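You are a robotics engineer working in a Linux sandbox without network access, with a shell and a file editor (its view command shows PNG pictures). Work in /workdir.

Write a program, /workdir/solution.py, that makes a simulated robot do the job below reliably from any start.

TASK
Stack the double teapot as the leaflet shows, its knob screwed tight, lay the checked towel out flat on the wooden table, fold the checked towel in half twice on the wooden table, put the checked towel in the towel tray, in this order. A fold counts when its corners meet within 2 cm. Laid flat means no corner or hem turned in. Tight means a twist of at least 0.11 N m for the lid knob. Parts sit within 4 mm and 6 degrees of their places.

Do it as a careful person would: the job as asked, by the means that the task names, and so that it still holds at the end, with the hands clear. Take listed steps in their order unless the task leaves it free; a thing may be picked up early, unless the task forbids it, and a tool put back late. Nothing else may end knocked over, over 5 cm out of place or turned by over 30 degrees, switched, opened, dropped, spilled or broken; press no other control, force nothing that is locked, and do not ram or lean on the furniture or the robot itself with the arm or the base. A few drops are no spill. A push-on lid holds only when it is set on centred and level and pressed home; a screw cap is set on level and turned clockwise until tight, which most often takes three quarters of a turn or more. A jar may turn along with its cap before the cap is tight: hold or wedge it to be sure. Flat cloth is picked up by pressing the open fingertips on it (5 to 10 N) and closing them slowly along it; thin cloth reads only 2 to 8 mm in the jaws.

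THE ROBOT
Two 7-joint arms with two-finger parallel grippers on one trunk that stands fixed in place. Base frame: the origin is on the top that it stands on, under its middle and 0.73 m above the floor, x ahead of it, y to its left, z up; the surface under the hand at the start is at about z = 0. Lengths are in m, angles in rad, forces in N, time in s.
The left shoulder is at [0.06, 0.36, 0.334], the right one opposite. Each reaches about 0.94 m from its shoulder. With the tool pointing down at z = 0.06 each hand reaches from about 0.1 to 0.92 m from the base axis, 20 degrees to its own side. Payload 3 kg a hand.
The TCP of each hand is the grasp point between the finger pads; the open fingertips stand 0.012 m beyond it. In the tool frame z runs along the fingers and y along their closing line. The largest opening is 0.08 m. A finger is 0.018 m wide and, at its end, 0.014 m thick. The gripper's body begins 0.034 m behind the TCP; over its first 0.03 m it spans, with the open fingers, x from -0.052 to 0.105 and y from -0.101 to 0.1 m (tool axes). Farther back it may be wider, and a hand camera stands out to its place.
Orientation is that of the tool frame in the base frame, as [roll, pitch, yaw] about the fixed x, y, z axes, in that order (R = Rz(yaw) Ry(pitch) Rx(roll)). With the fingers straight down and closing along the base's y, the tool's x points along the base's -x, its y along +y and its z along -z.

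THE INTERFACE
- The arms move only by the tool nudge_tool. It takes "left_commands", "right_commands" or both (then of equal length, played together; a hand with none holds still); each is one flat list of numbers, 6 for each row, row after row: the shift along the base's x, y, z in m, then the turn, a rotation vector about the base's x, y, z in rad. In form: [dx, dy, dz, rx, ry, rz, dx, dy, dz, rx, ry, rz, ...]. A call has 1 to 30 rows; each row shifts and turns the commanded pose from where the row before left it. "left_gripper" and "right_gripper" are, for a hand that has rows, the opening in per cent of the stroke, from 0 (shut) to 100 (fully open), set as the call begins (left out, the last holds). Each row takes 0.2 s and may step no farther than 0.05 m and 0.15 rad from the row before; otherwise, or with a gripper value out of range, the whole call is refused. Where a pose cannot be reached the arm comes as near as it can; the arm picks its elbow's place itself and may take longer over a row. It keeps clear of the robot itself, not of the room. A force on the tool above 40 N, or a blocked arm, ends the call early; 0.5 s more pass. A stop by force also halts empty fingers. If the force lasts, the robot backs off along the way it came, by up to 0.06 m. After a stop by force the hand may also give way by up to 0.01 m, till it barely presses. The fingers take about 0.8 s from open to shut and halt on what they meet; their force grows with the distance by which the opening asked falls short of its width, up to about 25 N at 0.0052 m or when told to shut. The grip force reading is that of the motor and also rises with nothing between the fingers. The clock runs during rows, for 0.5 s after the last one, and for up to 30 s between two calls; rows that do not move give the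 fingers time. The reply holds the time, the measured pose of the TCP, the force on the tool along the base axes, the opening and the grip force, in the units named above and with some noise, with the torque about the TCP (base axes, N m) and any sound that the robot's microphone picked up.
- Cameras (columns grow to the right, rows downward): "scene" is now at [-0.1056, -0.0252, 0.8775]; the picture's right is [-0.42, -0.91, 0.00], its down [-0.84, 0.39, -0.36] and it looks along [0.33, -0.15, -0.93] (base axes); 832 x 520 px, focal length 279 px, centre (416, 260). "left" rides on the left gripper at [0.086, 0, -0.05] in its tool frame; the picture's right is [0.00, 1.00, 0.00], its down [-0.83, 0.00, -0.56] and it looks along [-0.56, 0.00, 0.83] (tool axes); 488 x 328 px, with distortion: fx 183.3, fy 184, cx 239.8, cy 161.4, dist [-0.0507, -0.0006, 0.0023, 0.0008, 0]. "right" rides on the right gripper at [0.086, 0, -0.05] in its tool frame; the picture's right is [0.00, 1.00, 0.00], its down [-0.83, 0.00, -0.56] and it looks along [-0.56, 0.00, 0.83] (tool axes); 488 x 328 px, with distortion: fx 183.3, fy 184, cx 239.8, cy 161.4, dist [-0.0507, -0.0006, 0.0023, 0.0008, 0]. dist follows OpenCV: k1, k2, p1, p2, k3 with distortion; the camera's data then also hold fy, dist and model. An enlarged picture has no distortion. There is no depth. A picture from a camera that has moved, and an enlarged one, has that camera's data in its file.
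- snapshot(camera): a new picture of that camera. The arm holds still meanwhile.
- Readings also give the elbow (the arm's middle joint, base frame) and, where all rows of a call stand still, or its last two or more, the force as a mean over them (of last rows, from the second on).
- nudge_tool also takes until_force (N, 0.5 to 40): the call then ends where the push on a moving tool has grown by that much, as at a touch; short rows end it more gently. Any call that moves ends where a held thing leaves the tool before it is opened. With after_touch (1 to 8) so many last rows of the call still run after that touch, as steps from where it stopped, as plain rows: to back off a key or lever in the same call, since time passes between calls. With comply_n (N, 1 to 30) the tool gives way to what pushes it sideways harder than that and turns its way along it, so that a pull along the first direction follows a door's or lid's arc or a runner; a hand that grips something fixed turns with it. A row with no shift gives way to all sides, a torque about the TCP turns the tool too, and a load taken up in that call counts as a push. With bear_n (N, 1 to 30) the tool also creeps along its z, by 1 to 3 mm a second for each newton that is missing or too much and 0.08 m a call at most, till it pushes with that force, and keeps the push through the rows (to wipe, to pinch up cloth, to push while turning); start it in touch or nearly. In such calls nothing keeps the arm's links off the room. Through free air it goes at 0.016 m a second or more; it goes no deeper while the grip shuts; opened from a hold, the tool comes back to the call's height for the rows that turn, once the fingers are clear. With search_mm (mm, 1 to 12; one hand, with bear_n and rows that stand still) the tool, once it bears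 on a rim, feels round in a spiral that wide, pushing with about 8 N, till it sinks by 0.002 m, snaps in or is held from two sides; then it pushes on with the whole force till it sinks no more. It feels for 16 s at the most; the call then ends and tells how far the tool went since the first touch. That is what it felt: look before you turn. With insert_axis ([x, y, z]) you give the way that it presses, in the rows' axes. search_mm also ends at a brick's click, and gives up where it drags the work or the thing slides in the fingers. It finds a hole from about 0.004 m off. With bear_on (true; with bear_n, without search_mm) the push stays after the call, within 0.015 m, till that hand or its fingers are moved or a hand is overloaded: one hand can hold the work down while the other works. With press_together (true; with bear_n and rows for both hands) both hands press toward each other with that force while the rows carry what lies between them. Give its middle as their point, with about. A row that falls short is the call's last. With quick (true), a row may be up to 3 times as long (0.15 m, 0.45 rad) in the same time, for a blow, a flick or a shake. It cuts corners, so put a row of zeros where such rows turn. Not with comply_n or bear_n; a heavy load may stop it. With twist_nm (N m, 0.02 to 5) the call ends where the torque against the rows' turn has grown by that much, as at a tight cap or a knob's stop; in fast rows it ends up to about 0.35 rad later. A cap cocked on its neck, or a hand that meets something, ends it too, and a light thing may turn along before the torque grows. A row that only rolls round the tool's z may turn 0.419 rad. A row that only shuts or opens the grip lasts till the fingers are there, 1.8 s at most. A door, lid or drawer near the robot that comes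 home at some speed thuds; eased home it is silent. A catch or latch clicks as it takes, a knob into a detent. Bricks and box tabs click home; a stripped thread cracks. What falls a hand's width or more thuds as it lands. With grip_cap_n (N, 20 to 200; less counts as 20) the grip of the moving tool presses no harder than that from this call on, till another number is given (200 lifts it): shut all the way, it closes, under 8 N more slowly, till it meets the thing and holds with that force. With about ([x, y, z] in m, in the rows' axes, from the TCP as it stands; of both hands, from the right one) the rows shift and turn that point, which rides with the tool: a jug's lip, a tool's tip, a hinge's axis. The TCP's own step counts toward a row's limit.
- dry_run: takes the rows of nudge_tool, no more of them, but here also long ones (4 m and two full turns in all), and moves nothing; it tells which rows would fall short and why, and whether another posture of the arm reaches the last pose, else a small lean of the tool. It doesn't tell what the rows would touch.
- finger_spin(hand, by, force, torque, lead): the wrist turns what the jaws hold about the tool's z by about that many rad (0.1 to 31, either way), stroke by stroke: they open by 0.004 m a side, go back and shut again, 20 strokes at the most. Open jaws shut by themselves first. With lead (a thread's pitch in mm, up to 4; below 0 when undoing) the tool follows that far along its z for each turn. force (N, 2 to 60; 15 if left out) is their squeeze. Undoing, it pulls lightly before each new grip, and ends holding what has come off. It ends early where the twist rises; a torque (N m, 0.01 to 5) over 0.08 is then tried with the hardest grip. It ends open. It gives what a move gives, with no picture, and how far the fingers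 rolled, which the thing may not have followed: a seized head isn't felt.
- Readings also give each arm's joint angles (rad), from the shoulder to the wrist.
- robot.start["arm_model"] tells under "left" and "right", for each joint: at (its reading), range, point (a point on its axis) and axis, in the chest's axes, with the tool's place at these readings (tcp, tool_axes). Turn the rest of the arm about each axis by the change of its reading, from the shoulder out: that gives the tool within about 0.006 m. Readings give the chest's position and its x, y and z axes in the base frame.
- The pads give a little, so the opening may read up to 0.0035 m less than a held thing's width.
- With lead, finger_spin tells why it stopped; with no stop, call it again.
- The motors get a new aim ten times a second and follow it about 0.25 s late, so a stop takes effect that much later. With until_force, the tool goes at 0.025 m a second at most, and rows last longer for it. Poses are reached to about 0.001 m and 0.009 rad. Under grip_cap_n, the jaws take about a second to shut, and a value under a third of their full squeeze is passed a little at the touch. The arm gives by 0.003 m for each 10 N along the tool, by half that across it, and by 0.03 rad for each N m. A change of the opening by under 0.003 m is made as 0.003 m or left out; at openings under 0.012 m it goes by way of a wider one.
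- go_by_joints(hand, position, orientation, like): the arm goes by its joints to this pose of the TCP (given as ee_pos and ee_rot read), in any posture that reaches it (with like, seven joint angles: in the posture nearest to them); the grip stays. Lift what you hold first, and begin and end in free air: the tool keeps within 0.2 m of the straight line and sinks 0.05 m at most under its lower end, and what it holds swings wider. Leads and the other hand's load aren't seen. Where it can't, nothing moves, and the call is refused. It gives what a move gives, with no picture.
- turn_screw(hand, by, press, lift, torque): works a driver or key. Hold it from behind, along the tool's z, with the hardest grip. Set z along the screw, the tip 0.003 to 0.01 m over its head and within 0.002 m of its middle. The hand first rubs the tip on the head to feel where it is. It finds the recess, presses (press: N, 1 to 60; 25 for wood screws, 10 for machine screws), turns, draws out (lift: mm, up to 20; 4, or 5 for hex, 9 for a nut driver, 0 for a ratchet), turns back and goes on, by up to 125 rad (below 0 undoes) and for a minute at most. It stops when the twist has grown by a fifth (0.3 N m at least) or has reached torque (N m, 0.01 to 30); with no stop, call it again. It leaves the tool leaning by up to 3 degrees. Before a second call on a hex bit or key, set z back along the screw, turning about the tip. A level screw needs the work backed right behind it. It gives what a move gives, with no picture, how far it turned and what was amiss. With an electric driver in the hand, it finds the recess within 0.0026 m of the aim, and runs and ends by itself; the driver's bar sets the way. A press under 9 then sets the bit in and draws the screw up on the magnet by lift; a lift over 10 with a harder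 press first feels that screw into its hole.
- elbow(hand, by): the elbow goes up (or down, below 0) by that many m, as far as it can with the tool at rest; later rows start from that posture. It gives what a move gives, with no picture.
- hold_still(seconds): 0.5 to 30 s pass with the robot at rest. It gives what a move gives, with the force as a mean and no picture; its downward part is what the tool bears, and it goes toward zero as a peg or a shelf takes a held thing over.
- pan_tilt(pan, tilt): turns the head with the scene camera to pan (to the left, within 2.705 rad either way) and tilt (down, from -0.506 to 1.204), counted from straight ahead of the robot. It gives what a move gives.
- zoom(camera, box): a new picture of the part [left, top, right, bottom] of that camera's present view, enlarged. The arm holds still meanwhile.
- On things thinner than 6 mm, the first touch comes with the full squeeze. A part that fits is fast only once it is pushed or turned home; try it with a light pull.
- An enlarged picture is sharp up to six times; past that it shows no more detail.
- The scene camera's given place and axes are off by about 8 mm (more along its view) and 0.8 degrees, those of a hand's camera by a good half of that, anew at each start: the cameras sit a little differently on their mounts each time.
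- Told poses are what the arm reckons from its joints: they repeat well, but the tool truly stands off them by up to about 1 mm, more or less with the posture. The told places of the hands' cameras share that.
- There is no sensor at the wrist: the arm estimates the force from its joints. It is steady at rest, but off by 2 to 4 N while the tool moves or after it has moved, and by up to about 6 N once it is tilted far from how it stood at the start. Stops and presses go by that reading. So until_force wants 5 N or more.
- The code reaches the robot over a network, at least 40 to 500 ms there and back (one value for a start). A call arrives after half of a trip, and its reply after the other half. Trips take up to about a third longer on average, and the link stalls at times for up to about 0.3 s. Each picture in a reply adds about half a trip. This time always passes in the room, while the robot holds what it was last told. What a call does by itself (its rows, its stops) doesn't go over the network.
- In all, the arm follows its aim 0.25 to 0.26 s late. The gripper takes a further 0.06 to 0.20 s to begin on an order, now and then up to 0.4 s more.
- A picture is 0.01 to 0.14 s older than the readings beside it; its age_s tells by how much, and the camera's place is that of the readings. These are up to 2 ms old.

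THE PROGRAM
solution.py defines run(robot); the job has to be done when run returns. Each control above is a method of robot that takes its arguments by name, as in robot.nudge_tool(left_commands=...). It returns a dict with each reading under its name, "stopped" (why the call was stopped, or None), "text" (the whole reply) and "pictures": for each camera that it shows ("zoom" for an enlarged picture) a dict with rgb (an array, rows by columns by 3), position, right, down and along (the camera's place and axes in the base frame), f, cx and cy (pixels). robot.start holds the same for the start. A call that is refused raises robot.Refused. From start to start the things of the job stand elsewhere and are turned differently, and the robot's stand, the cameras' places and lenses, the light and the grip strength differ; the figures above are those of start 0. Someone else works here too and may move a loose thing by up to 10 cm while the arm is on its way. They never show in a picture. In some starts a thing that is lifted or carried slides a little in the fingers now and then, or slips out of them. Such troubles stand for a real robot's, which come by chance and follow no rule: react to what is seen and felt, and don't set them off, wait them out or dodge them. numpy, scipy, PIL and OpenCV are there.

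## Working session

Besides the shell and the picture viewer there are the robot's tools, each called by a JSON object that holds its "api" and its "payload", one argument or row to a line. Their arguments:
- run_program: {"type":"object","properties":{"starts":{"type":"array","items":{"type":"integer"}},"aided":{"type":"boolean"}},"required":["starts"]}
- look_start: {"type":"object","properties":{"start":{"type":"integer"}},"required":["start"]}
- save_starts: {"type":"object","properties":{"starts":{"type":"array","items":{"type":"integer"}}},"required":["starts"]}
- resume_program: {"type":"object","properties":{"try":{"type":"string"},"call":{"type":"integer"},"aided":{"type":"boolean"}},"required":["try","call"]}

Start 0 reads:
t: 0.0
left_ee_pos: [0.5923, 0.0338, 0.3231]
left_ee_rot: [-3.14, -0.004, -3.138]
left_wrist_force: [0.0, 0.0, 0.0]
left_torque: [0.0, 0.0, 0.0]
left_finger_gap: 0.08
left_finger_force: 0.2
left_joint angles: [0.482, 0.239, 0.073, 1.778, -0.016, 1.127, 0.564]
left_elbow: [0.194, 0.2829, 0.622]
right_ee_pos: [0.333, -0.4055, 0.3163]
right_ee_rot: [3.142, 0.0, -3.14]
right_wrist_force: [0.0, 0.0, 0.0]
right_torque: [0.0, 0.0, 0.0]
right_finger_gap: 0.08
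right_finger_force: 0.0
right_joint angles: [0.009, -0.916, -0.166, 2.866, -0.141, 1.189, -0.04]
right_elbow: [-0.1409, -0.3747, 0.591]
chest position: [-0.0, -0.0002, 0.3341]
chest axes: [[1.0, 0.0004, 0.0], [-0.0004, 1.0, 0.0], [0.0, 0.0, 1.0]]
head pan, tilt: [-0.435, 1.197]
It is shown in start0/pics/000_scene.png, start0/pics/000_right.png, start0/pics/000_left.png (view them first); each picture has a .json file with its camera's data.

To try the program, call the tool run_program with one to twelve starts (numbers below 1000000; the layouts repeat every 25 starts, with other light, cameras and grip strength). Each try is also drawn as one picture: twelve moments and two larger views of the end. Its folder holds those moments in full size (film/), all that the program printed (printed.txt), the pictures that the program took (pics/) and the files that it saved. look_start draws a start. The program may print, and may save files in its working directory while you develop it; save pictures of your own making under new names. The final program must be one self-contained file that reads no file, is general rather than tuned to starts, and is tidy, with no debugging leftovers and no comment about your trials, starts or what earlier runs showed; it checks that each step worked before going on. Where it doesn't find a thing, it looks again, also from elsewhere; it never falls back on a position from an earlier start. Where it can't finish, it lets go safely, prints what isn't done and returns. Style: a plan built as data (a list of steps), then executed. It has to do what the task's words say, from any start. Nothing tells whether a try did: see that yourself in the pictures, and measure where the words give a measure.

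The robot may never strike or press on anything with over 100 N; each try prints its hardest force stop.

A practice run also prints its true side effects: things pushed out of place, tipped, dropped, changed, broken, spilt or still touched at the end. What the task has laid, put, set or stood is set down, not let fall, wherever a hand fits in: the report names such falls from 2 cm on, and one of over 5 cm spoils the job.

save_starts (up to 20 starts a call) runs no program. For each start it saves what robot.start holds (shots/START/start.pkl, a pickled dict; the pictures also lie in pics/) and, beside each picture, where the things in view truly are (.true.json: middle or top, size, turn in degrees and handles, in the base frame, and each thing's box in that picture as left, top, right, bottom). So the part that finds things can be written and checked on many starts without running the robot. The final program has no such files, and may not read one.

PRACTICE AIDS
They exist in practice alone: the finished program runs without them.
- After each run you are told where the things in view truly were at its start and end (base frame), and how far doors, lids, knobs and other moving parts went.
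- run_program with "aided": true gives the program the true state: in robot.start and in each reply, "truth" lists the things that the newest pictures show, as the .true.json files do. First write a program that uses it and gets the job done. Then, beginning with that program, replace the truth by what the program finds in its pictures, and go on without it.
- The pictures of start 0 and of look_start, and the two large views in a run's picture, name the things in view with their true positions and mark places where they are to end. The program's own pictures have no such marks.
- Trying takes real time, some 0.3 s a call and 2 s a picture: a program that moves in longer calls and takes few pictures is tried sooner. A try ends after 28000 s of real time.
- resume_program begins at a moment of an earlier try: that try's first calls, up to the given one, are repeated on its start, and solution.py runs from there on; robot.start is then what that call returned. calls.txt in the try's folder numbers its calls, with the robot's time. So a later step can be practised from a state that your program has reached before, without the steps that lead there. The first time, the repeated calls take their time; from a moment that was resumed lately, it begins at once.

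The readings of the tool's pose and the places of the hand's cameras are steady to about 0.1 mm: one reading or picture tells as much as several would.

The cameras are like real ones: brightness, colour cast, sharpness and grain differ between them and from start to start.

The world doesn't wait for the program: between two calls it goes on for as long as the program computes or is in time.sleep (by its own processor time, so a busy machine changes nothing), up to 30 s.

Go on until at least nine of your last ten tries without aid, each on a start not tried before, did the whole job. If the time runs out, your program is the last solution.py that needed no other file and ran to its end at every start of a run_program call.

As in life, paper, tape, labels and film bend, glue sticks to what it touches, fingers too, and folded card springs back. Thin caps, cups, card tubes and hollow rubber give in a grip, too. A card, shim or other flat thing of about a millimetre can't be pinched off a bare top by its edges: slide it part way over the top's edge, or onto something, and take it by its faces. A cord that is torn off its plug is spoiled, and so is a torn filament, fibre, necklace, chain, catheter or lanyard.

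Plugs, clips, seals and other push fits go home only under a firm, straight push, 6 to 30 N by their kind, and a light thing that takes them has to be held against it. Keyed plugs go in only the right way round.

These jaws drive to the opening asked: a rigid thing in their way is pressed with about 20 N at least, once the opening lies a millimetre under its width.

```bash
cd /workdir && ls -laR . | head -50 && cat start0/pics/*.json && nproc && free -g && python3 -c "import cv2, numpy, scipy, sys; print(cv2.__version__, numpy.__version__, scipy.__version__, sys.version)"
```

```text
.:
total 16
drwxr-xr-x  4 agent agent 4096 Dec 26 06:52 .
drwxr-xr-x 22 root  root  4096 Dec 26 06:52 ..
drwxr-xr-x  2 agent agent 4096 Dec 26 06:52 pics
drwxr-xr-x  3 agent agent 4096 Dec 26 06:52 start0

./pics:
total 8
drwxr-xr-x 2 agent agent 4096 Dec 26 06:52 .
drwxr-xr-x 4 agent agent 4096 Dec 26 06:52 ..

./start0:
total 12
drwxr-xr-x 3 agent agent 4096 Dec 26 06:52 .
drwxr-xr-x 4 agent agent 4096 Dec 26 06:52 ..
drwxr-xr-x 2 agent agent 4096 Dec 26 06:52 pics

./start0/pics:
total 956
drwxr-xr-x 2 agent agent   4096 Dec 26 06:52 .
drwxr-xr-x 3 agent agent   4096 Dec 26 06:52 ..
-rw-r--r-- 1 agent agent    275 Jan  1  1970 000_left.json
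-rw-r--r-- 1 agent agent 221377 Jan  1  1970 000_left.png
-rw-r--r-- 1 agent agent    273 Jan  1  1970 000_right.json
-rw-r--r-- 1 agent agent 211438 Jan  1  1970 000_right.png
-rw-r--r-- 1 agent agent    201 Jan  1  1970 000_scene.json
-rw-r--r-- 1 agent agent 519445 Jan  1  1970 000_scene.png
{"position": [0.5065, 0.0338, 0.3736], "right": [-0.0031, 1.0, -0.0003], "down": [0.8281, 0.0027, 0.5605], "along": [0.5605, 0.0016, -0.8281], "f": 183.3, "cx": 239.8, "cy": 161.4, "fy": 184.0, "dist": [-0.0507, -0.0006, 0.0023, 0.0008, 0], "model": "radial", "age_s": 0.044}{"position": [0.2466, -0.4061, 0.3673], "right": [0.0001, 1.0, 0.002], "down": [0.8269, -0.0011, 0.5625], "along": [0.5625, 0.0016, -0.8269], "f": 183.3, "cx": 239.8, "cy": 161.4, "fy": 184.0, "dist": [-0.0507, -0.0006, 0.0023, 0.0008, 0], "model": "radial", "age_s": 0.03}{"position": [-0.1056, -0.0252, 0.8775], "right": [-0.4201, -0.9075, 0.0], "down": [-0.8449, 0.3912, -0.3648], "along": [0.3311, -0.1533, -0.9311], "f": 278.8, "cx": 416.0, "cy": 260.0, "age_s": 0.034}2
               total        used        free      shared  buff/cache   available
Mem:               3           0           3           0           0           3
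Swap:              0           0           0
4.12.0 2.3.5 1.16.1 3.13.15 (main, Aug  5 2026, 12:25:43) [GCC 15.3.0]
```

View /workdir/start0/pics/000_scene.png

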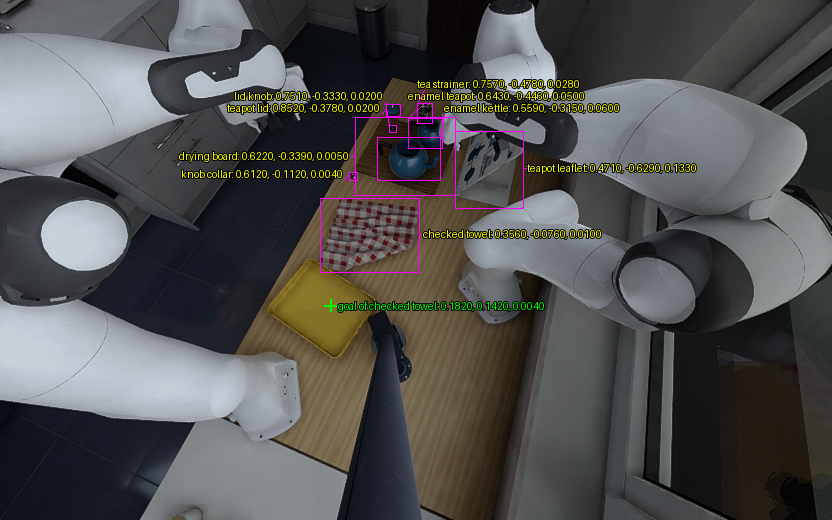

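View /workdir/start0/pics/000_right.png

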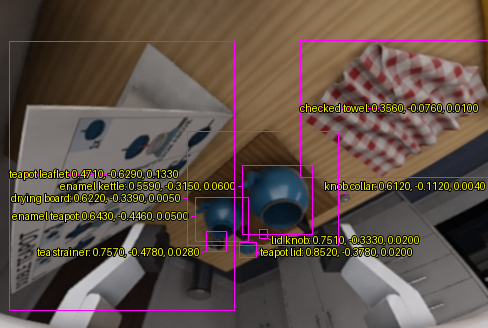

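View /workdir/start0/pics/000_left.png

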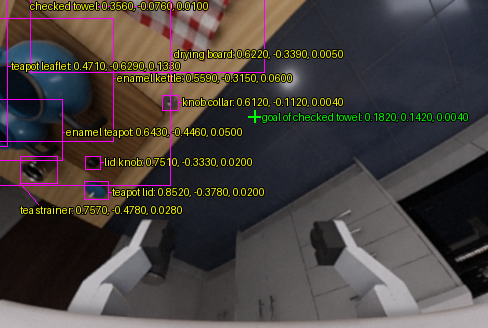

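{"api": "save_starts", "payload": {
  "starts": [0,1,2,3,4,5,6,7,8,9,10,11,12]
}}

```text
shots/0: start.pkl, pics/000_scene.true.json, pics/000_right.true.json, pics/000_left.true.json
shots/1: start.pkl, pics/000_scene.true.json, pics/000_right.true.json, pics/000_left.true.json
shots/2: start.pkl, pics/000_scene.true.json, pics/000_right.true.json, pics/000_left.true.json
shots/3: start.pkl, pics/000_scene.true.json, pics/000_right.true.json, pics/000_left.true.json
shots/4: start.pkl, pics/000_scene.true.json, pics/000_right.true.json, pics/000_left.true.json
shots/5: start.pkl, pics/000_scene.true.json, pics/000_right.true.json, pics/000_left.true.json
shots/6: start.pkl, pics/000_scene.true.json, pics/000_right.true.json, pics/000_left.true.json
shots/7: start.pkl, pics/000_scene.true.json, pics/000_right.true.json, pics/000_left.true.json
shots/8: start.pkl, pics/000_scene.true.json, pics/000_right.true.json, pics/000_left.true.json
shots/9: start.pkl, pics/000_scene.true.json, pics/000_right.true.json, pics/000_left.true.json
shots/10: start.pkl, pics/000_scene.true.json, pics/000_right.true.json, pics/000_left.true.json
shots/11: start.pkl, pics/000_scene.true.json, pics/000_right.true.json, pics/000_left.true.json
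shots/12: start.pkl, pics/000_scene.true.json, pics/000_right.true.json, pics/000_left.true.json
```

{"api": "look_start", "payload": {
  "start": 1
}}

```text
t: 0.0
left_ee_pos: [0.6083, -0.0785, 0.3212]
left_ee_rot: [3.141, 0.0, -3.139]
left_wrist_force: [0.0, 0.0, 0.0]
left_torque: [0.0, 0.0, 0.0]
left_finger_gap: 0.0801
left_finger_force: 0.0
left_joint angles: [0.628, 0.501, 0.061, 1.393, -0.031, 1.248, 0.693]
left_elbow: [0.238, 0.2239, 0.572]
right_ee_pos: [0.4306, -0.5163, 0.294]
right_ee_rot: [-3.14, 0.002, -3.14]
right_wrist_force: [0.0, 0.0, 0.0]
right_torque: [0.0, 0.0, 0.0]
right_finger_gap: 0.0801
right_finger_force: 0.0
right_joint angles: [-0.398, -0.4, -0.002, 2.592, -0.002, 0.948, -0.4]
right_elbow: [0.017, -0.342, 0.6568]
chest position: [-0.0002, -0.0001, 0.334]
chest axes: [[1.0, 0.0004, 0.0], [-0.0004, 1.0, 0.0], [0.0, 0.0, 1.0]]
head pan, tilt: [-0.522, 1.211]
pictures: runs/002_start1/pics/000_scene.png, runs/002_start1/pics/000_right.png, runs/002_start1/pics/000_left.png
```

```bash
cd /workdir && ls -R shots/0 runs; cat shots/0/pics/000_scene.true.json; python3 -c "
import pickle
s=pickle.load(open('shots/0/start.pkl','rb'))
for k,v in s.items():
    if k=='pictures':
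        for c,p in v.items(): print(c,{a:(b.shape if a=='rgb' else b) for a,b in p.items()})
    else: print(k,':',v)
"
```

```text
runs:
002_start1

runs/002_start1:
pics

runs/002_start1/pics:
000_left.json
000_left.png
000_right.json
000_right.png
000_scene.json
000_scene.png

shots/0:
pics
start.pkl

shots/0/pics:
000_left.json
000_left.png
000_left.true.json
000_right.json
000_right.png
000_right.true.json
000_scene.json
000_scene.png
000_scene.true.json
{"time_s": 0.0, "things": [{"name": "enamel kettle", "centre": [0.559, -0.315, 0.06], "size": [0.238, 0.142, 0.1], "yaw": 45.0, "tilt": 0, "foot_top_z": [0.01, 0.11], "box": [377, 137, 440, 180]}, {"name": "enamel teapot", "centre": [0.643, -0.446, 0.05], "size": [0.178, 0.106, 0.079], "yaw": 45.0, "tilt": 0, "foot_top_z": [0.01, 0.089], "box": [408, 118, 442, 148]}, {"name": "tea strainer", "centre": [0.757, -0.478, 0.028], "size": [0.059, 0.059, 0.055], "yaw": 127.0, "tilt": 0, "foot_top_z": [0.0, 0.055], "box": [417, 103, 432, 123]}, {"name": "teapot lid", "centre": [0.852, -0.378, 0.02], "size": [0.059, 0.059, 0.039], "yaw": 0.0, "tilt": 0, "foot_top_z": [0.0, 0.039], "box": [386, 104, 400, 116]}, {"name": "knob collar", "centre": [0.612, -0.112, 0.004], "size": [0.029, 0.028, 0.008], "yaw": 166.0, "tilt": 0, "foot_top_z": [0.0, 0.008], "box": [349, 172, 357, 180]}, {"name": "lid knob", "centre": [0.751, -0.333, 0.02], "size": [0.025, 0.025, 0.02], "yaw": -158.0, "tilt": 0, "foot_top_z": [0.01, 0.03], "box": [389, 125, 396, 132]}, {"name": "checked towel", "centre": [0.356, -0.076, 0.01], "corners": [[0.54, -0.034, 0.001], [0.327, 0.11, 0.005], [0.247, -0.182, 0.005], [0.387, -0.279, 0.002]], "top_z": 0.033, "own_corners": [[0.54, -0.034, 0.001], [0.321, 0.109, 0.019], [0.355, -0.083, 0.014], [0.387, -0.279, 0.002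]], "lies_open": 0.59, "box": [320, 198, 419, 272]}, {"name": "wooden table", "top": [0.265, -0.251, 0.0], "size": [1.38, 0.79], "yaw": 135.0}, {"name": "towel tray", "top": [0.182, 0.142, 0.004], "size": [0.199, 0.264], "yaw": 123.0}, {"name": "teapot leaflet", "centre": [0.471, -0.629, 0.133], "size": [0.42, 0.193, 0.265], "yaw": 139.0, "tilt": 0, "foot_top_z": [0.0, 0.265], "box": [455, 131, 523, 208]}, {"name": "drying board", "centre": [0.622, -0.339, 0.005], "size": [0.29, 0.32, 0.01], "yaw": 135.0, "tilt": 0, "foot_top_z": [0.0, 0.01], "box": [355, 117, 455, 195]}]}stopped : None
text : t: 0.0
left_ee_pos: [0.5923, 0.0338, 0.3231]
left_ee_rot: [-3.14, -0.004, -3.138]
left_wrist_force: [0.0, 0.0, 0.0]
left_torque: [0.0, 0.0, 0.0]
left_finger_gap: 0.08
left_finger_force: 0.2
left_joint angles: [0.482, 0.239, 0.073, 1.778, -0.016, 1.127, 0.564]
left_elbow: [0.194, 0.2829, 0.622]
right_ee_pos: [0.333, -0.4055, 0.3163]
right_ee_rot: [3.142, 0.0, -3.14]
right_wrist_force: [0.0, 0.0, 0.0]
right_torque: [0.0, 0.0, 0.0]
right_finger_gap: 0.08
right_finger_force: 0.0
right_joint angles: [0.009, -0.916, -0.166, 2.866, -0.141, 1.189, -0.04]
right_elbow: [-0.1409, -0.3747, 0.591]
chest position: [-0.0, -0.0002, 0.3341]
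chest axes: [[1.0, 0.0004, 0.0], [-0.0004, 1.0, 0.0], [0.0, 0.0, 1.0]]
head pan, tilt: [-0.435, 1.197]
t : 0.0
left_ee_pos : [0.5923, 0.0338, 0.3231]
left_ee_rot : [-3.14, -0.004, -3.138]
left_wrist_force : [0.0, 0.0, 0.0]
left_torque : [0.0, 0.0, 0.0]
left_finger_gap : 0.08
left_finger_force : 0.2
left_joint angles : [0.482, 0.239, 0.073, 1.778, -0.016, 1.127, 0.564]
left_elbow : [0.194, 0.2829, 0.622]
right_ee_pos : [0.333, -0.4055, 0.3163]
right_ee_rot : [3.142, 0.0, -3.14]
right_wrist_force : [0.0, 0.0, 0.0]
right_torque : [0.0, 0.0, 0.0]
right_finger_gap : 0.08
right_finger_force : 0.0
right_joint angles : [0.009, -0.916, -0.166, 2.866, -0.141, 1.189, -0.04]
right_elbow : [-0.1409, -0.3747, 0.591]
chest position : [-0.0, -0.0002, 0.3341]
chest axes : [[1.0, 0.0004, 0.0], [-0.0004, 1.0, 0.0], [0.0, 0.0, 1.0]]
head pan, tilt : [-0.435, 1.197]
scene {'position': array([-0.1056, -0.0252,  0.8775]), 'right': array([-0.4201, -0.9075,  0.    ]), 'down': array([-0.8449,  0.3912, -0.3648]), 'along': array([ 0.3311, -0.1533, -0.9311]), 'f': 278.8, 'cx': 416.0, 'cy': 260.0, 'age_s': 0.034, 'rgb': (520, 832, 3)}
right {'position': array([ 0.2466, -0.4061,  0.3673]), 'right': array([1.e-04, 1.e+00, 2.e-03]), 'down': array([ 0.8269, -0.0011,  0.5625]), 'along': array([ 0.5625,  0.0016, -0.8269]), 'f': 183.3, 'cx': 239.8, 'cy': 161.4, 'fy': 184.0, 'dist': array([-0.0507, -0.0006,  0.0023,  0.0008,  0.    ]), 'model': 'radial', 'age_s': 0.03, 'rgb': (328, 488, 3)}
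left {'position': array([0.5065, 0.0338, 0.3736]), 'right': array([-3.1e-03,  1.0e+00, -3.0e-04]), 'down': array([0.8281, 0.0027, 0.5605]), 'along': array([ 0.5605,  0.0016, -0.8281]), 'f': 183.3, 'cx': 239.8, 'cy': 161.4, 'fy': 184.0, 'dist': array([-0.0507, -0.0006,  0.0023,  0.0008,  0.    ]), 'model': 'radial', 'age_s': 0.044, 'rgb': (328, 488, 3)}
arm_model : {'left': {'at': [0.48223, 0.23911, 0.07348, 1.77814, -0.01588, 1.12678, 0.56426], 'range': [[-2.86234, 2.86234], [-1.72788, 1.72788], [-2.86234, 2.86234], [0.10472, 3.03687], [-2.86234, 2.86234], [-0.57596, 3.12414], [-3.64774, 2.07694]], 'point': [[0.06, 0.36, 0.0], [0.06, 0.36, 0.0], [0.1263, 0.3253, 0.3071], [0.1943, 0.2829, 0.2876], [0.5184, 0.0806, 0.1965], [0.5184, 0.0806, 0.1965], [0.5926, 0.0337, 0.0893]], 'axis': [[0.0, 0.0, -1.0], [0.4637, 0.886, 0.0], [-0.2098, 0.1098, -0.9716], [0.5257, 0.8505, -0.0174], [-0.7636, 0.4808, 0.4311], [0.5316, 0.847, -0.003], [0.003, 0.0017, 1.0]], 'slides': [False, False, False, False, False, False, False], 'tcp': [0.5923, 0.0335, -0.0107], 'tool_axes': [[-1.0, -0.0038, 0.003], [-0.0038, 1.0, -0.0017], [-0.003, -0.0017, -1.0]]}, 'right': {'at': [0.0089, -0.91577, -0.16563, 2.8667, -0.14067, 1.18805, -0.04032], 'range': [[-2.86234, 2.86234], [-1.72788, 1.72788], [-2.86234, 2.86234], [0.10472, 3.03687], [-2.86234, 2.86234], [-0.57596, 3.12414], [-3.64774, 2.07694]], 'point': [[0.06, -0.36, 0.0], [0.06, -0.36, 0.0], [-0.1906, -0.3622, 0.1925], [-0.1409, -0.3754, 0.2571], [0.245, -0.4023, 0.1892], [0.245, -0.4023, 0.1892], [0.3329, -0.4057, 0.0822]], 'axis': [[0.0, 0.0, 1.0], [-0.0089, 1.0, 0.0], [-0.793, -0.0071, 0.6091], [0.0917, 0.9872, 0.1308], [0.9268, -0.0365, -0.3739], [0.0397, 0.9992, 0.0007], [-0.0004, 0.0007, -1.0]], 'slides': [False, False, False, False, False,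 False, False], 'tcp': [0.3329, -0.4056, -0.0178], 'tool_axes': [[-1.0, -0.0006, 0.0004], [-0.0006, 1.0, 0.0007], [-0.0004, 0.0007, -1.0]]}}
```

{"api": "save_starts", "payload": {
  "starts": [13,14,15,16,17,18,19,20,21,22,23,24]
}}

```text
shots/13: start.pkl, pics/000_scene.true.json, pics/000_right.true.json, pics/000_left.true.json
shots/14: start.pkl, pics/000_scene.true.json, pics/000_right.true.json, pics/000_left.true.json
shots/15: start.pkl, pics/000_scene.true.json, pics/000_right.true.json, pics/000_left.true.json
shots/16: start.pkl, pics/000_scene.true.json, pics/000_right.true.json, pics/000_left.true.json
shots/17: start.pkl, pics/000_scene.true.json, pics/000_right.true.json, pics/000_left.true.json
shots/18: start.pkl, pics/000_scene.true.json, pics/000_right.true.json, pics/000_left.true.json
shots/19: start.pkl, pics/000_scene.true.json, pics/000_right.true.json, pics/000_left.true.json
shots/20: start.pkl, pics/000_scene.true.json, pics/000_right.true.json, pics/000_left.true.json
shots/21: start.pkl, pics/000_scene.true.json, pics/000_right.true.json, pics/000_left.true.json
shots/22: start.pkl, pics/000_scene.true.json, pics/000_right.true.json, pics/000_left.true.json
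shots/23: start.pkl, pics/000_scene.true.json, pics/000_right.true.json, pics/000_left.true.json
shots/24: start.pkl, pics/000_scene.true.json, pics/000_right.true.json, pics/000_left.true.json
```

View /workdir/runs/002_start1/pics/000_scene.png

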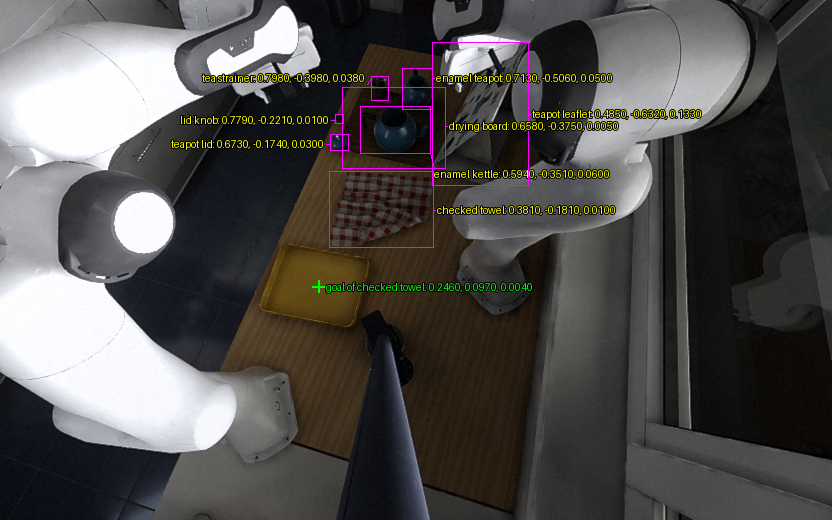

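```bash
cd /workdir && python3 -c "
import json,pickle,numpy as np
np.set_printoptions(precision=3,suppress=True)
for s in range(25):
    T={}
    for c in ['scene','left','right']:
        for t in json.load(open(f'shots/{s}/pics/000_{c}.true.json'))['things']: T[t['name']]=t
    st=pickle.load(open(f'shots/{s}/start.pkl','rb'))
    print('---',s,st['left_ee_pos'],st['right_ee_pos'],st['head pan, tilt'],st['pictures']['scene']['position'],st['pictures']['scene']['f'],st['pictures']['left']['f'])
    for n,t in sorted(T.items()):
        if 'towel'==n[-5:]: print('  ',n,t['centre'],t['own_corners'],t['lies_open'],t['top_z'])
        else: print('  ',n,t.get('centre',t.get('top')),t['size'],t['yaw'],t.get('tilt',''))
" > tab.txt; head -200 tab.txt
```

```text
--- 0 [0.5923, 0.0338, 0.3231] [0.333, -0.4055, 0.3163] [-0.435, 1.197] [-0.106 -0.025  0.877] 278.8 183.3
   checked towel [0.356, -0.076, 0.01] [[0.54, -0.034, 0.001], [0.321, 0.109, 0.019], [0.355, -0.083, 0.014], [0.387, -0.279, 0.002]] 0.59 0.033
   drying board [0.622, -0.339, 0.005] [0.29, 0.32, 0.01] 135.0 0
   enamel kettle [0.559, -0.315, 0.06] [0.238, 0.142, 0.1] 45.0 0
   enamel teapot [0.643, -0.446, 0.05] [0.178, 0.106, 0.079] 45.0 0
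   knob collar [0.612, -0.112, 0.004] [0.029, 0.028, 0.008] 166.0 0
   lid knob [0.751, -0.333, 0.02] [0.025, 0.025, 0.02] -158.0 0
   tea strainer [0.757, -0.478, 0.028] [0.059, 0.059, 0.055] 127.0 0
   teapot leaflet [0.471, -0.629, 0.133] [0.42, 0.193, 0.265] 139.0 0
   teapot lid [0.852, -0.378, 0.02] [0.059, 0.059, 0.039] 0.0 0
   towel tray [0.182, 0.142, 0.004] [0.199, 0.264] 123.0 
   wooden table [0.265, -0.251, 0.0] [1.38, 0.79] 135.0 
--- 1 [0.6083, -0.0785, 0.3212] [0.4306, -0.5163, 0.294] [-0.522, 1.211] [-0.109 -0.029  0.877] 311.2 183.3
   checked towel [0.381, -0.181, 0.01] [[0.566, -0.15, 0.001], [0.346, 0.016, 0.001], [0.379, -0.189, 0.013], [0.4, -0.386, 0.002]] 0.6 0.034
   drying board [0.658, -0.375, 0.005] [0.29, 0.32, 0.01] 135.0 0
   enamel kettle [0.594, -0.351, 0.06] [0.238, 0.142, 0.1] 45.0 0
   enamel teapot [0.713, -0.506, 0.05] [0.178, 0.106, 0.079] -25.0 0
   knob collar [0.882, -0.442, 0.004] [0.029, 0.028, 0.008] 75.0 0
   lid knob [0.779, -0.221, 0.01] [0.025, 0.025, 0.02] 25.0 0
   tea strainer [0.798, -0.398, 0.038] [0.059, 0.059, 0.055] -105.0 0
   teapot leaflet [0.485, -0.632, 0.133] [0.42, 0.193, 0.265] 126.0 0
   teapot lid [0.673, -0.174, 0.03] [0.059, 0.059, 0.039] -22.0 0
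   towel tray [0.246, 0.097, 0.004] [0.199, 0.264] 139.0 
   wooden table [0.301, -0.286, 0.0] [1.38, 0.79] 135.0 
--- 2 [0.4851, -0.0084, 0.3271] [0.1924, -0.7585, 0.3748] [-0.089, 1.143] [-0.096 -0.006  0.881] 387.1 183.3
   checked towel [0.437, -0.214, 0.01] [[0.56, -0.356, 0.001], [0.588, -0.083, 0.001], [0.429, -0.217, 0.013], [0.272, -0.336, 0.002]] 0.59 0.033
   enamel kettle [0.396, -0.524, 0.06] [0.238, 0.142, 0.1] 0.0 0
   enamel teapot [0.364, -0.676, 0.05] [0.178, 0.106, 0.079] 0.0 0
   knob collar [0.569, -0.51, 0.014] [0.029, 0.028, 0.008] -161.0 0
   lid knob [0.58, -0.424, 0.01] [0.025, 0.025, 0.02] 43.0 0
   tea strainer [0.519, -0.755, 0.032] [0.059, 0.059, 0.055] 6.0 14
   teapot leaflet [0.09, -0.705, 0.133] [0.42, 0.193, 0.265] 93.0 0
   teapot lid [0.598, -0.668, 0.026] [0.059, 0.059, 0.039] 81.0 19
   towel tray [0.352, 0.113, 0.015] [0.205, 0.27, 0.03] 65.0 0
   wooden table [0.21, -0.265, 0.0] [1.38, 0.79] 90.0 
--- 3 [0.6003, -0.0188, 0.306] [0.3925, -0.4148, 0.3711] [-0.426, 1.197] [-0.105 -0.025  0.877] 289.7 183.3
   checked towel [0.377, -0.12, 0.01] [[0.563, -0.093, 0.001], [0.346, 0.078, 0.001], [0.375, -0.127, 0.012], [0.392, -0.325, 0.002]] 0.6 0.034
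   enamel kettle [0.605, -0.349, 0.06] [0.238, 0.142, 0.1] 44.0 0
   enamel teapot [0.751, -0.553, 0.04] [0.178, 0.106, 0.079] -140.0 1
   knob collar [0.852, -0.325, 0.011] [0.029, 0.028, 0.008] -171.0 32
   lid knob [0.54, -0.245, 0.01] [0.025, 0.025, 0.02] -37.0 0
   tea strainer [0.862, -0.429, 0.028] [0.059, 0.059, 0.055] 155.0 0
   teapot leaflet [0.462, -0.656, 0.133] [0.42, 0.193, 0.265] 127.0 0
   teapot lid [0.804, -0.262, 0.026] [0.059, 0.059, 0.039] -2.0 18
   towel tray [0.204, 0.082, 0.004] [0.199, 0.264] 136.0 
   wooden table [0.301, -0.286, 0.0] [1.38, 0.79] 135.0 
--- 4 [0.6047, 0.0371, 0.3303] [0.4701, -0.4806, 0.2965] [-0.665, 1.215] [-0.114 -0.036  0.876] 303.8 183.3
   checked towel [0.381, -0.027, 0.01] [[0.568, -0.008, 0.001], [0.358, 0.173, 0.001], [0.378, -0.034, 0.013], [0.386, -0.232, 0.002]] 0.6 0.033
   drying board [0.641, -0.342, 0.005] [0.29, 0.32, 0.01] 136.0 0
   enamel kettle [0.577, -0.32, 0.06] [0.238, 0.142, 0.1] 46.0 0
   enamel teapot [0.664, -0.449, 0.05] [0.178, 0.106, 0.079] 46.0 0
   knob collar [0.445, -0.237, 0.004] [0.029, 0.028, 0.008] 134.0 0
   lid knob [0.782, -0.232, 0.01] [0.025, 0.025, 0.02] -175.0 0
   tea strainer [0.853, -0.41, 0.026] [0.059, 0.059, 0.055] 29.0 79
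   teapot leaflet [0.469, -0.655, 0.133] [0.42, 0.193, 0.265] 119.0 0
   teapot lid [0.734, -0.272, 0.03] [0.059, 0.059, 0.039] 136.0 0
   towel tray [0.193, 0.149, 0.004] [0.199, 0.264] 146.0 
   wooden table [0.265, -0.251, 0.0] [1.38, 0.79] 135.0 
--- 5 [0.4834, -0.0389, 0.3798] [0.4224, -0.4452, 0.3705] [-0.267, 1.189] [-0.101 -0.016  0.878] 278.8 183.3
   checked towel [0.387, -0.03, 0.01] [[0.573, -0.005, 0.001], [0.36, 0.169, 0.001], [0.385, -0.038, 0.012], [0.399, -0.235, 0.002]] 0.6 0.035
   drying board [0.622, -0.339, 0.005] [0.29, 0.32, 0.01] 135.0 0
   enamel kettle [0.559, -0.315, 0.06] [0.238, 0.142, 0.1] 45.0 0
   enamel teapot [0.733, -0.476, 0.045] [0.178, 0.106, 0.079] 49.0 9
   knob collar [0.516, -0.124, 0.004] [0.029, 0.028, 0.008] 52.0 0
   lid knob [0.677, -0.117, 0.01] [0.025, 0.025, 0.02] -78.0 0
   tea strainer [0.85, -0.352, 0.032] [0.059, 0.059, 0.055] -153.0 15
   teapot leaflet [0.49, -0.661, 0.133] [0.42, 0.193, 0.265] 138.0 0
   teapot lid [0.762, -0.23, 0.026] [0.059, 0.059, 0.039] 89.0 17
   towel tray [0.156, 0.129, 0.004] [0.199, 0.264] 133.0 
   wooden table [0.265, -0.251, 0.0] [1.38, 0.79] 135.0 
--- 6 [0.6394, 0.0254, 0.3905] [0.3569, -0.418, 0.3535] [-0.649, 1.206] [-0.113 -0.036  0.877] 295.6 183.3
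   checked towel [0.325, -0.135, 0.01] [[0.512, -0.127, 0.001], [0.317, 0.065, 0.001], [0.323, -0.143, 0.013], [0.317, -0.34, 0.002]] 0.6 0.033
   drying board [0.622, -0.339, 0.005] [0.29, 0.32, 0.01] 135.0 0
   enamel kettle [0.559, -0.315, 0.06] [0.238, 0.142, 0.1] 45.0 0
   enamel teapot [0.746, -0.462, 0.045] [0.178, 0.106, 0.079] 141.0 9
   knob collar [0.638, -0.092, 0.004] [0.029, 0.028, 0.008] 46.0 0
   lid knob [0.743, -0.208, 0.01] [0.025, 0.025, 0.02] -8.0 0
   tea strainer [0.779, -0.324, 0.038] [0.059, 0.059, 0.055] -160.0 0
   teapot leaflet [0.456, -0.608, 0.133] [0.42, 0.193, 0.265] 137.0 0
   teapot lid [0.716, -0.271, 0.03] [0.059, 0.059, 0.039] 135.0 0
   towel tray [0.171, 0.154, 0.004] [0.199, 0.264] 120.0 
   wooden table [0.265, -0.251, 0.0] [1.38, 0.79] 135.0 
--- 7 [0.5347, 0.0123, 0.3251] [0.3812, -0.3976, 0.3502] [-0.319, 1.216] [-0.105 -0.018  0.876] 278.8 183.3
   checked towel [0.38, -0.057, 0.01] [[0.567, -0.04, 0.001], [0.365, 0.138, 0.014], [0.378, -0.066, 0.013], [0.383, -0.262, 0.002]] 0.6 0.034
   drying board [0.622, -0.339, 0.005] [0.29, 0.32, 0.01] 135.0 0
   enamel kettle [0.559, -0.315, 0.06] [0.238, 0.142, 0.1] 45.0 0
   enamel teapot [0.687, -0.496, 0.048] [0.178, 0.106, 0.079] -45.0 17
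   knob collar [0.534, -0.108, 0.004] [0.029, 0.028, 0.008] -45.0 0
   lid knob [0.559, -0.172, 0.01] [0.025, 0.025, 0.02] 62.0 0
   tea strainer [0.789, -0.452, 0.028] [0.059, 0.059, 0.055] -60.0 0
   teapot leaflet [0.475, -0.657, 0.133] [0.42, 0.193, 0.265] 127.0 0
   teapot lid [0.733, -0.237, 0.03] [0.059, 0.059, 0.039] 41.0 0
   towel tray [0.191, 0.112, 0.004] [0.199, 0.264] 135.0 
   wooden table [0.265, -0.251, 0.0] [1.38, 0.79] 135.0 
--- 8 [0.5367, -0.0232, 0.3087] [0.4286, -0.3592, 0.331] [-0.387, 1.201] [-0.105 -0.023  0.877] 278.8 183.3
   checked towel [0.393, -0.059, 0.01] [[0.577, -0.021, 0.001], [0.353, 0.137, 0.001], [0.391, -0.066, 0.012], [0.418, -0.262, 0.002]] 0.59 0.034
   drying board [0.622, -0.339, 0.005] [0.29, 0.32, 0.01] 135.0 0
   enamel kettle [0.559, -0.315, 0.06] [0.238, 0.142, 0.1] 45.0 0
   enamel teapot [0.643, -0.446, 0.05] [0.178, 0.106, 0.079] 45.0 0
   knob collar [0.536, -0.085, 0.005] [0.029, 0.028, 0.008] 112.0 6
   lid knob [0.751, -0.489, 0.01] [0.025, 0.025, 0.02] 125.0 0
   tea strainer [0.796, -0.44, 0.028] [0.059, 0.059, 0.055] -114.0 0
   teapot leaflet [0.46, -0.613, 0.133] [0.42, 0.193, 0.265] 139.0 0
   teapot lid [0.777, -0.231, 0.021] [0.059, 0.059, 0.039] -125.0 4
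   towel tray [0.192, 0.142, 0.004] [0.199, 0.264] 139.0 
   wooden table [0.265, -0.251, 0.0] [1.38, 0.79] 135.0 
--- 9 [0.5669, 0.0525, 0.3565] [0.3771, -0.4045, 0.2873] [-0.702, 1.183] [-0.113 -0.04   0.878] 278.8 183.3
   checked towel [0.354, -0.063, 0.01] [[0.539, -0.028, 0.001], [0.317, 0.134, 0.001], [0.353, -0.07, 0.013], [0.375, -0.267, 0.002]] 0.59 0.034
   drying board [0.587, -0.304, 0.005] [0.29, 0.32, 0.01] 135.0 0
   enamel kettle [0.523, -0.28, 0.06] [0.238, 0.142, 0.1] 45.0 0
   enamel teapot [0.608, -0.411, 0.05] [0.178, 0.106, 0.079] 45.0 0
   knob collar [0.801, -0.359, 0.004] [0.029, 0.028, 0.008] 76.0 0
   lid knob [0.719, -0.314, 0.02] [0.025, 0.025, 0.02] 67.0 0
   tea strainer [0.743, -0.435, 0.028] [0.059, 0.059, 0.055] 123.0 0
   teapot leaflet [0.409, -0.563, 0.133] [0.42, 0.193, 0.265] 140.0 0
   teapot lid [0.653, -0.172, 0.03] [0.059, 0.059, 0.039] -129.0 0
   towel tray [0.164, 0.176, 0.004] [0.199, 0.264] 123.0 
   wooden table [0.23, -0.216, 0.0] [1.38, 0.79] 135.0 
--- 10 [0.557, -0.0549, 0.3454] [0.1923, -0.7586, 0.3239] [-0.068, 1.189] [-0.099 -0.004  0.878] 398.2 183.3
   checked towel [0.348, -0.244, 0.01] [[0.512, -0.336, 0.001], [0.447, -0.069, 0.001], [0.344, -0.247, 0.013], [0.234, -0.414, 0.002]] 0.6 0.033
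   drying board [0.4, -0.58, 0.005] [0.29, 0.32, 0.01] 90.0 0
   enamel kettle [0.372, -0.518, 0.06] [0.238, 0.142, 0.1] 0.0 0
   enamel teapot [0.339, -0.67, 0.05] [0.178, 0.106, 0.079] 0.0 0
   knob collar [0.549, -0.342, 0.004] [0.029, 0.028, 0.008] -88.0 0
   lid knob [0.525, -0.57, 0.02] [0.025, 0.025, 0.02] -174.0 0
   tea strainer [0.419, -0.772, 0.028] [0.059, 0.059, 0.055] -91.0 0
   teapot leaflet [0.109, -0.71, 0.133] [0.42, 0.193, 0.265] 86.0 0
   teapot lid [0.502, -0.679, 0.03] [0.059, 0.059, 0.039] 175.0 0
   towel tray [0.362, 0.058, 0.015] [0.205, 0.27, 0.03] 86.0 0
   wooden table [0.21, -0.265, 0.0] [1.38, 0.79] 90.0 
--- 11 [0.5328, 0.0478, 0.3874] [0.3948, -0.4346, 0.3629] [-0.335, 1.192] [-0.103 -0.02   0.878] 278.8 183.3
   checked towel [0.327, -0.099, 0.01] [[0.514, -0.084, 0.001], [0.316, 0.094, 0.016], [0.325, -0.108, 0.012], [0.328, -0.304, 0.002]] 0.6 0.033
   drying board [0.622, -0.339, 0.005] [0.29, 0.32, 0.01] 135.0 0
   enamel kettle [0.559, -0.315, 0.06] [0.238, 0.142, 0.1] 45.0 0
   enamel teapot [0.717, -0.501, 0.045] [0.178, 0.106, 0.079] 59.0 8
   knob collar [0.582, -0.104, 0.004] [0.029, 0.028, 0.008] -157.0 0
   lid knob [0.644, -0.086, 0.01] [0.025, 0.025, 0.02] -67.0 0
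   tea strainer [0.799, -0.324, 0.038] [0.059, 0.059, 0.055] -46.0 0
   teapot leaflet [0.407, -0.591, 0.133] [0.42, 0.193, 0.265] 136.0 0
   teapot lid [0.716, -0.271, 0.03] [0.059, 0.059, 0.039] 135.0 0
   towel tray [0.195, 0.131, 0.004] [0.199, 0.264] 128.0 
   wooden table [0.265, -0.251, 0.0] [1.38, 0.79] 135.0 
--- 12 [0.5755, 0.0202, 0.2984] [0.6945, -0.3594, 0.2982] [-0.37, 1.185] [-0.103 -0.022  0.878] 278.8 183.3
   checked towel [0.315, -0.086, 0.01] [[0.502, -0.074, 0.001], [0.3, 0.113, 0.001], [0.312, -0.094, 0.013], [0.313, -0.292, 0.002]] 0.59 0.033
   drying board [0.622, -0.339, 0.005] [0.29, 0.32, 0.01] 135.0 0
   enamel kettle [0.558, -0.316, 0.06] [0.238, 0.142, 0.1] 45.0 0
   enamel teapot [0.698, -0.502, 0.046] [0.178, 0.106, 0.079] -126.0 11
   knob collar [0.572, -0.047, 0.004] [0.029, 0.028, 0.008] 131.0 0
   lid knob [0.718, -0.18, 0.01] [0.025, 0.025, 0.02] -179.0 0
   tea strainer [0.82, -0.277, 0.032] [0.059, 0.059, 0.055] 147.0 15
   teapot leaflet [0.463, -0.617, 0.133] [0.42, 0.193, 0.265] 135.0 0
   teapot lid [0.857, -0.382, 0.02] [0.059, 0.059, 0.039] -89.0 0
   towel tray [0.144, 0.168, 0.004] [0.199, 0.264] 121.0 
   wooden table [0.265, -0.251, 0.0] [1.38, 0.79] 135.0 
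--- 13 [0.6123, 0.01, 0.343] [0.6946, -0.3603, 0.3429] [-0.276, 1.215] [-0.104 -0.016  0.877] 278.8 183.3
   checked towel [0.299, -0.07, 0.01] [[0.485, -0.042, 0.001], [0.267, 0.128, 0.001], [0.297, -0.078, 0.013], [0.314, -0.275, 0.002]] 0.59 0.034
   drying board [0.587, -0.304, 0.005] [0.29, 0.32, 0.01] 135.0 0
   enamel kettle [0.523, -0.28, 0.06] [0.238, 0.142, 0.1] 45.0 0
   enamel teapot [0.641, -0.428, 0.05] [0.178, 0.106, 0.079] 97.0 0
   knob collar [0.405, -0.215, 0.004] [0.029, 0.028, 0.008] -166.0 0
   lid knob [0.58, -0.052, 0.01] [0.025, 0.025, 0.02] 168.0 0
   tea strainer [0.803, -0.372, 0.028] [0.059, 0.059, 0.055] -105.0 0
   teapot leaflet [0.468, -0.605, 0.133] [0.42, 0.193, 0.265] 139.0 0
   teapot lid [0.724, -0.264, 0.03] [0.059, 0.059, 0.039] -63.0 0
   towel tray [0.152, 0.16, 0.004] [0.199, 0.264] 137.0 
   wooden table [0.23, -0.216, 0.0] [1.38, 0.79] 135.0 
--- 14 [0.4835, -0.0402, 0.3624] [0.4265, -0.3948, 0.388] [-0.497, 1.213] [-0.108 -0.028  0.877] 280.1 183.3
   checked towel [0.343, -0.101, 0.01] [[0.531, -0.101, 0.001], [0.344, 0.099, 0.001], [0.341, -0.109, 0.013], [0.328, -0.306, 0.002]] 0.6 0.034
   enamel kettle [0.596, -0.341, 0.06] [0.238, 0.142, 0.1] 50.0 0
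   enamel teapot [0.781, -0.502, 0.041] [0.178, 0.106, 0.079] 127.0 1
   knob collar [0.487, -0.212, 0.004] [0.029, 0.028, 0.008] -83.0 0
   lid knob [0.595, -0.074, 0.01] [0.025, 0.025, 0.02] 151.0 0
   tea strainer [0.851, -0.335, 0.038] [0.059, 0.059, 0.055] -118.0 0
   teapot leaflet [0.494, -0.611, 0.133] [0.42, 0.193, 0.265] 134.0 0
   teapot lid [0.763, -0.209, 0.025] [0.059, 0.059, 0.039] 142.0 15
   towel tray [0.18, 0.158, 0.004] [0.199, 0.264] 138.0 
   wooden table [0.265, -0.251, 0.0] [1.38, 0.79] 135.0 
--- 15 [0.6558, 0.0258, 0.3743] [0.6943, -0.3603, 0.2406] [-0.606, 1.204] [-0.111 -0.034  0.877] 288.1 183.3
   checked towel [0.343, -0.125, 0.01] [[0.531, -0.137, 0.001], [0.357, 0.075, 0.001], [0.34, -0.132, 0.013], [0.314, -0.327, 0.002]] 0.6 0.034
   drying board [0.622, -0.339, 0.005] [0.29, 0.32, 0.01] 135.0 0
   enamel kettle [0.558, -0.316, 0.06] [0.238, 0.142, 0.1] 45.0 0
   enamel teapot [0.643, -0.446, 0.05] [0.178, 0.106, 0.079] 45.0 0
   knob collar [0.723, -0.301, 0.014] [0.029, 0.028, 0.008] -117.0 0
   lid knob [0.848, -0.405, 0.01] [0.025, 0.025, 0.02] 138.0 0
   tea strainer [0.787, -0.465, 0.028] [0.059, 0.059, 0.055] 79.0 0
   teapot leaflet [0.463, -0.623, 0.133] [0.42, 0.193, 0.265] 127.0 0
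   teapot lid [0.863, -0.323, 0.021] [0.059, 0.059, 0.039] -40.0 4
   towel tray [0.172, 0.162, 0.004] [0.199, 0.264] 152.0 
   wooden table [0.265, -0.251, 0.0] [1.38, 0.79] 135.0 
--- 16 [0.6169, -0.0519, 0.2944] [0.4182, -0.5242, 0.3926] [-0.15, 1.25] [-0.105 -0.008  0.875] 336.0 183.3
   checked towel [0.42, -0.221, 0.01] [[0.557, -0.348, 0.001], [0.556, -0.075, 0.001], [0.413, -0.224, 0.013], [0.269, -0.36, 0.002]] 0.59 0.033
   drying board [0.4, -0.58, 0.005] [0.29, 0.32, 0.01] 90.0 0
   enamel kettle [0.374, -0.542, 0.06] [0.238, 0.142, 0.1] -178.0 0
   enamel teapot [0.339, -0.753, 0.045] [0.178, 0.106, 0.079] -178.0 10
   knob collar [0.566, -0.451, 0.011] [0.029, 0.028, 0.008] 56.0 33
   lid knob [0.457, -0.407, 0.01] [0.025, 0.025, 0.02] -93.0 0
   tea strainer [0.583, -0.676, 0.028] [0.059, 0.059, 0.055] -101.0 0
   teapot lid [0.507, -0.758, 0.02] [0.059, 0.059, 0.039] 105.0 0
   towel tray [0.418, 0.11, 0.015] [0.205, 0.27, 0.03] 99.0 0
   wooden table [0.21, -0.265, 0.0] [1.38, 0.79] 90.0 
```

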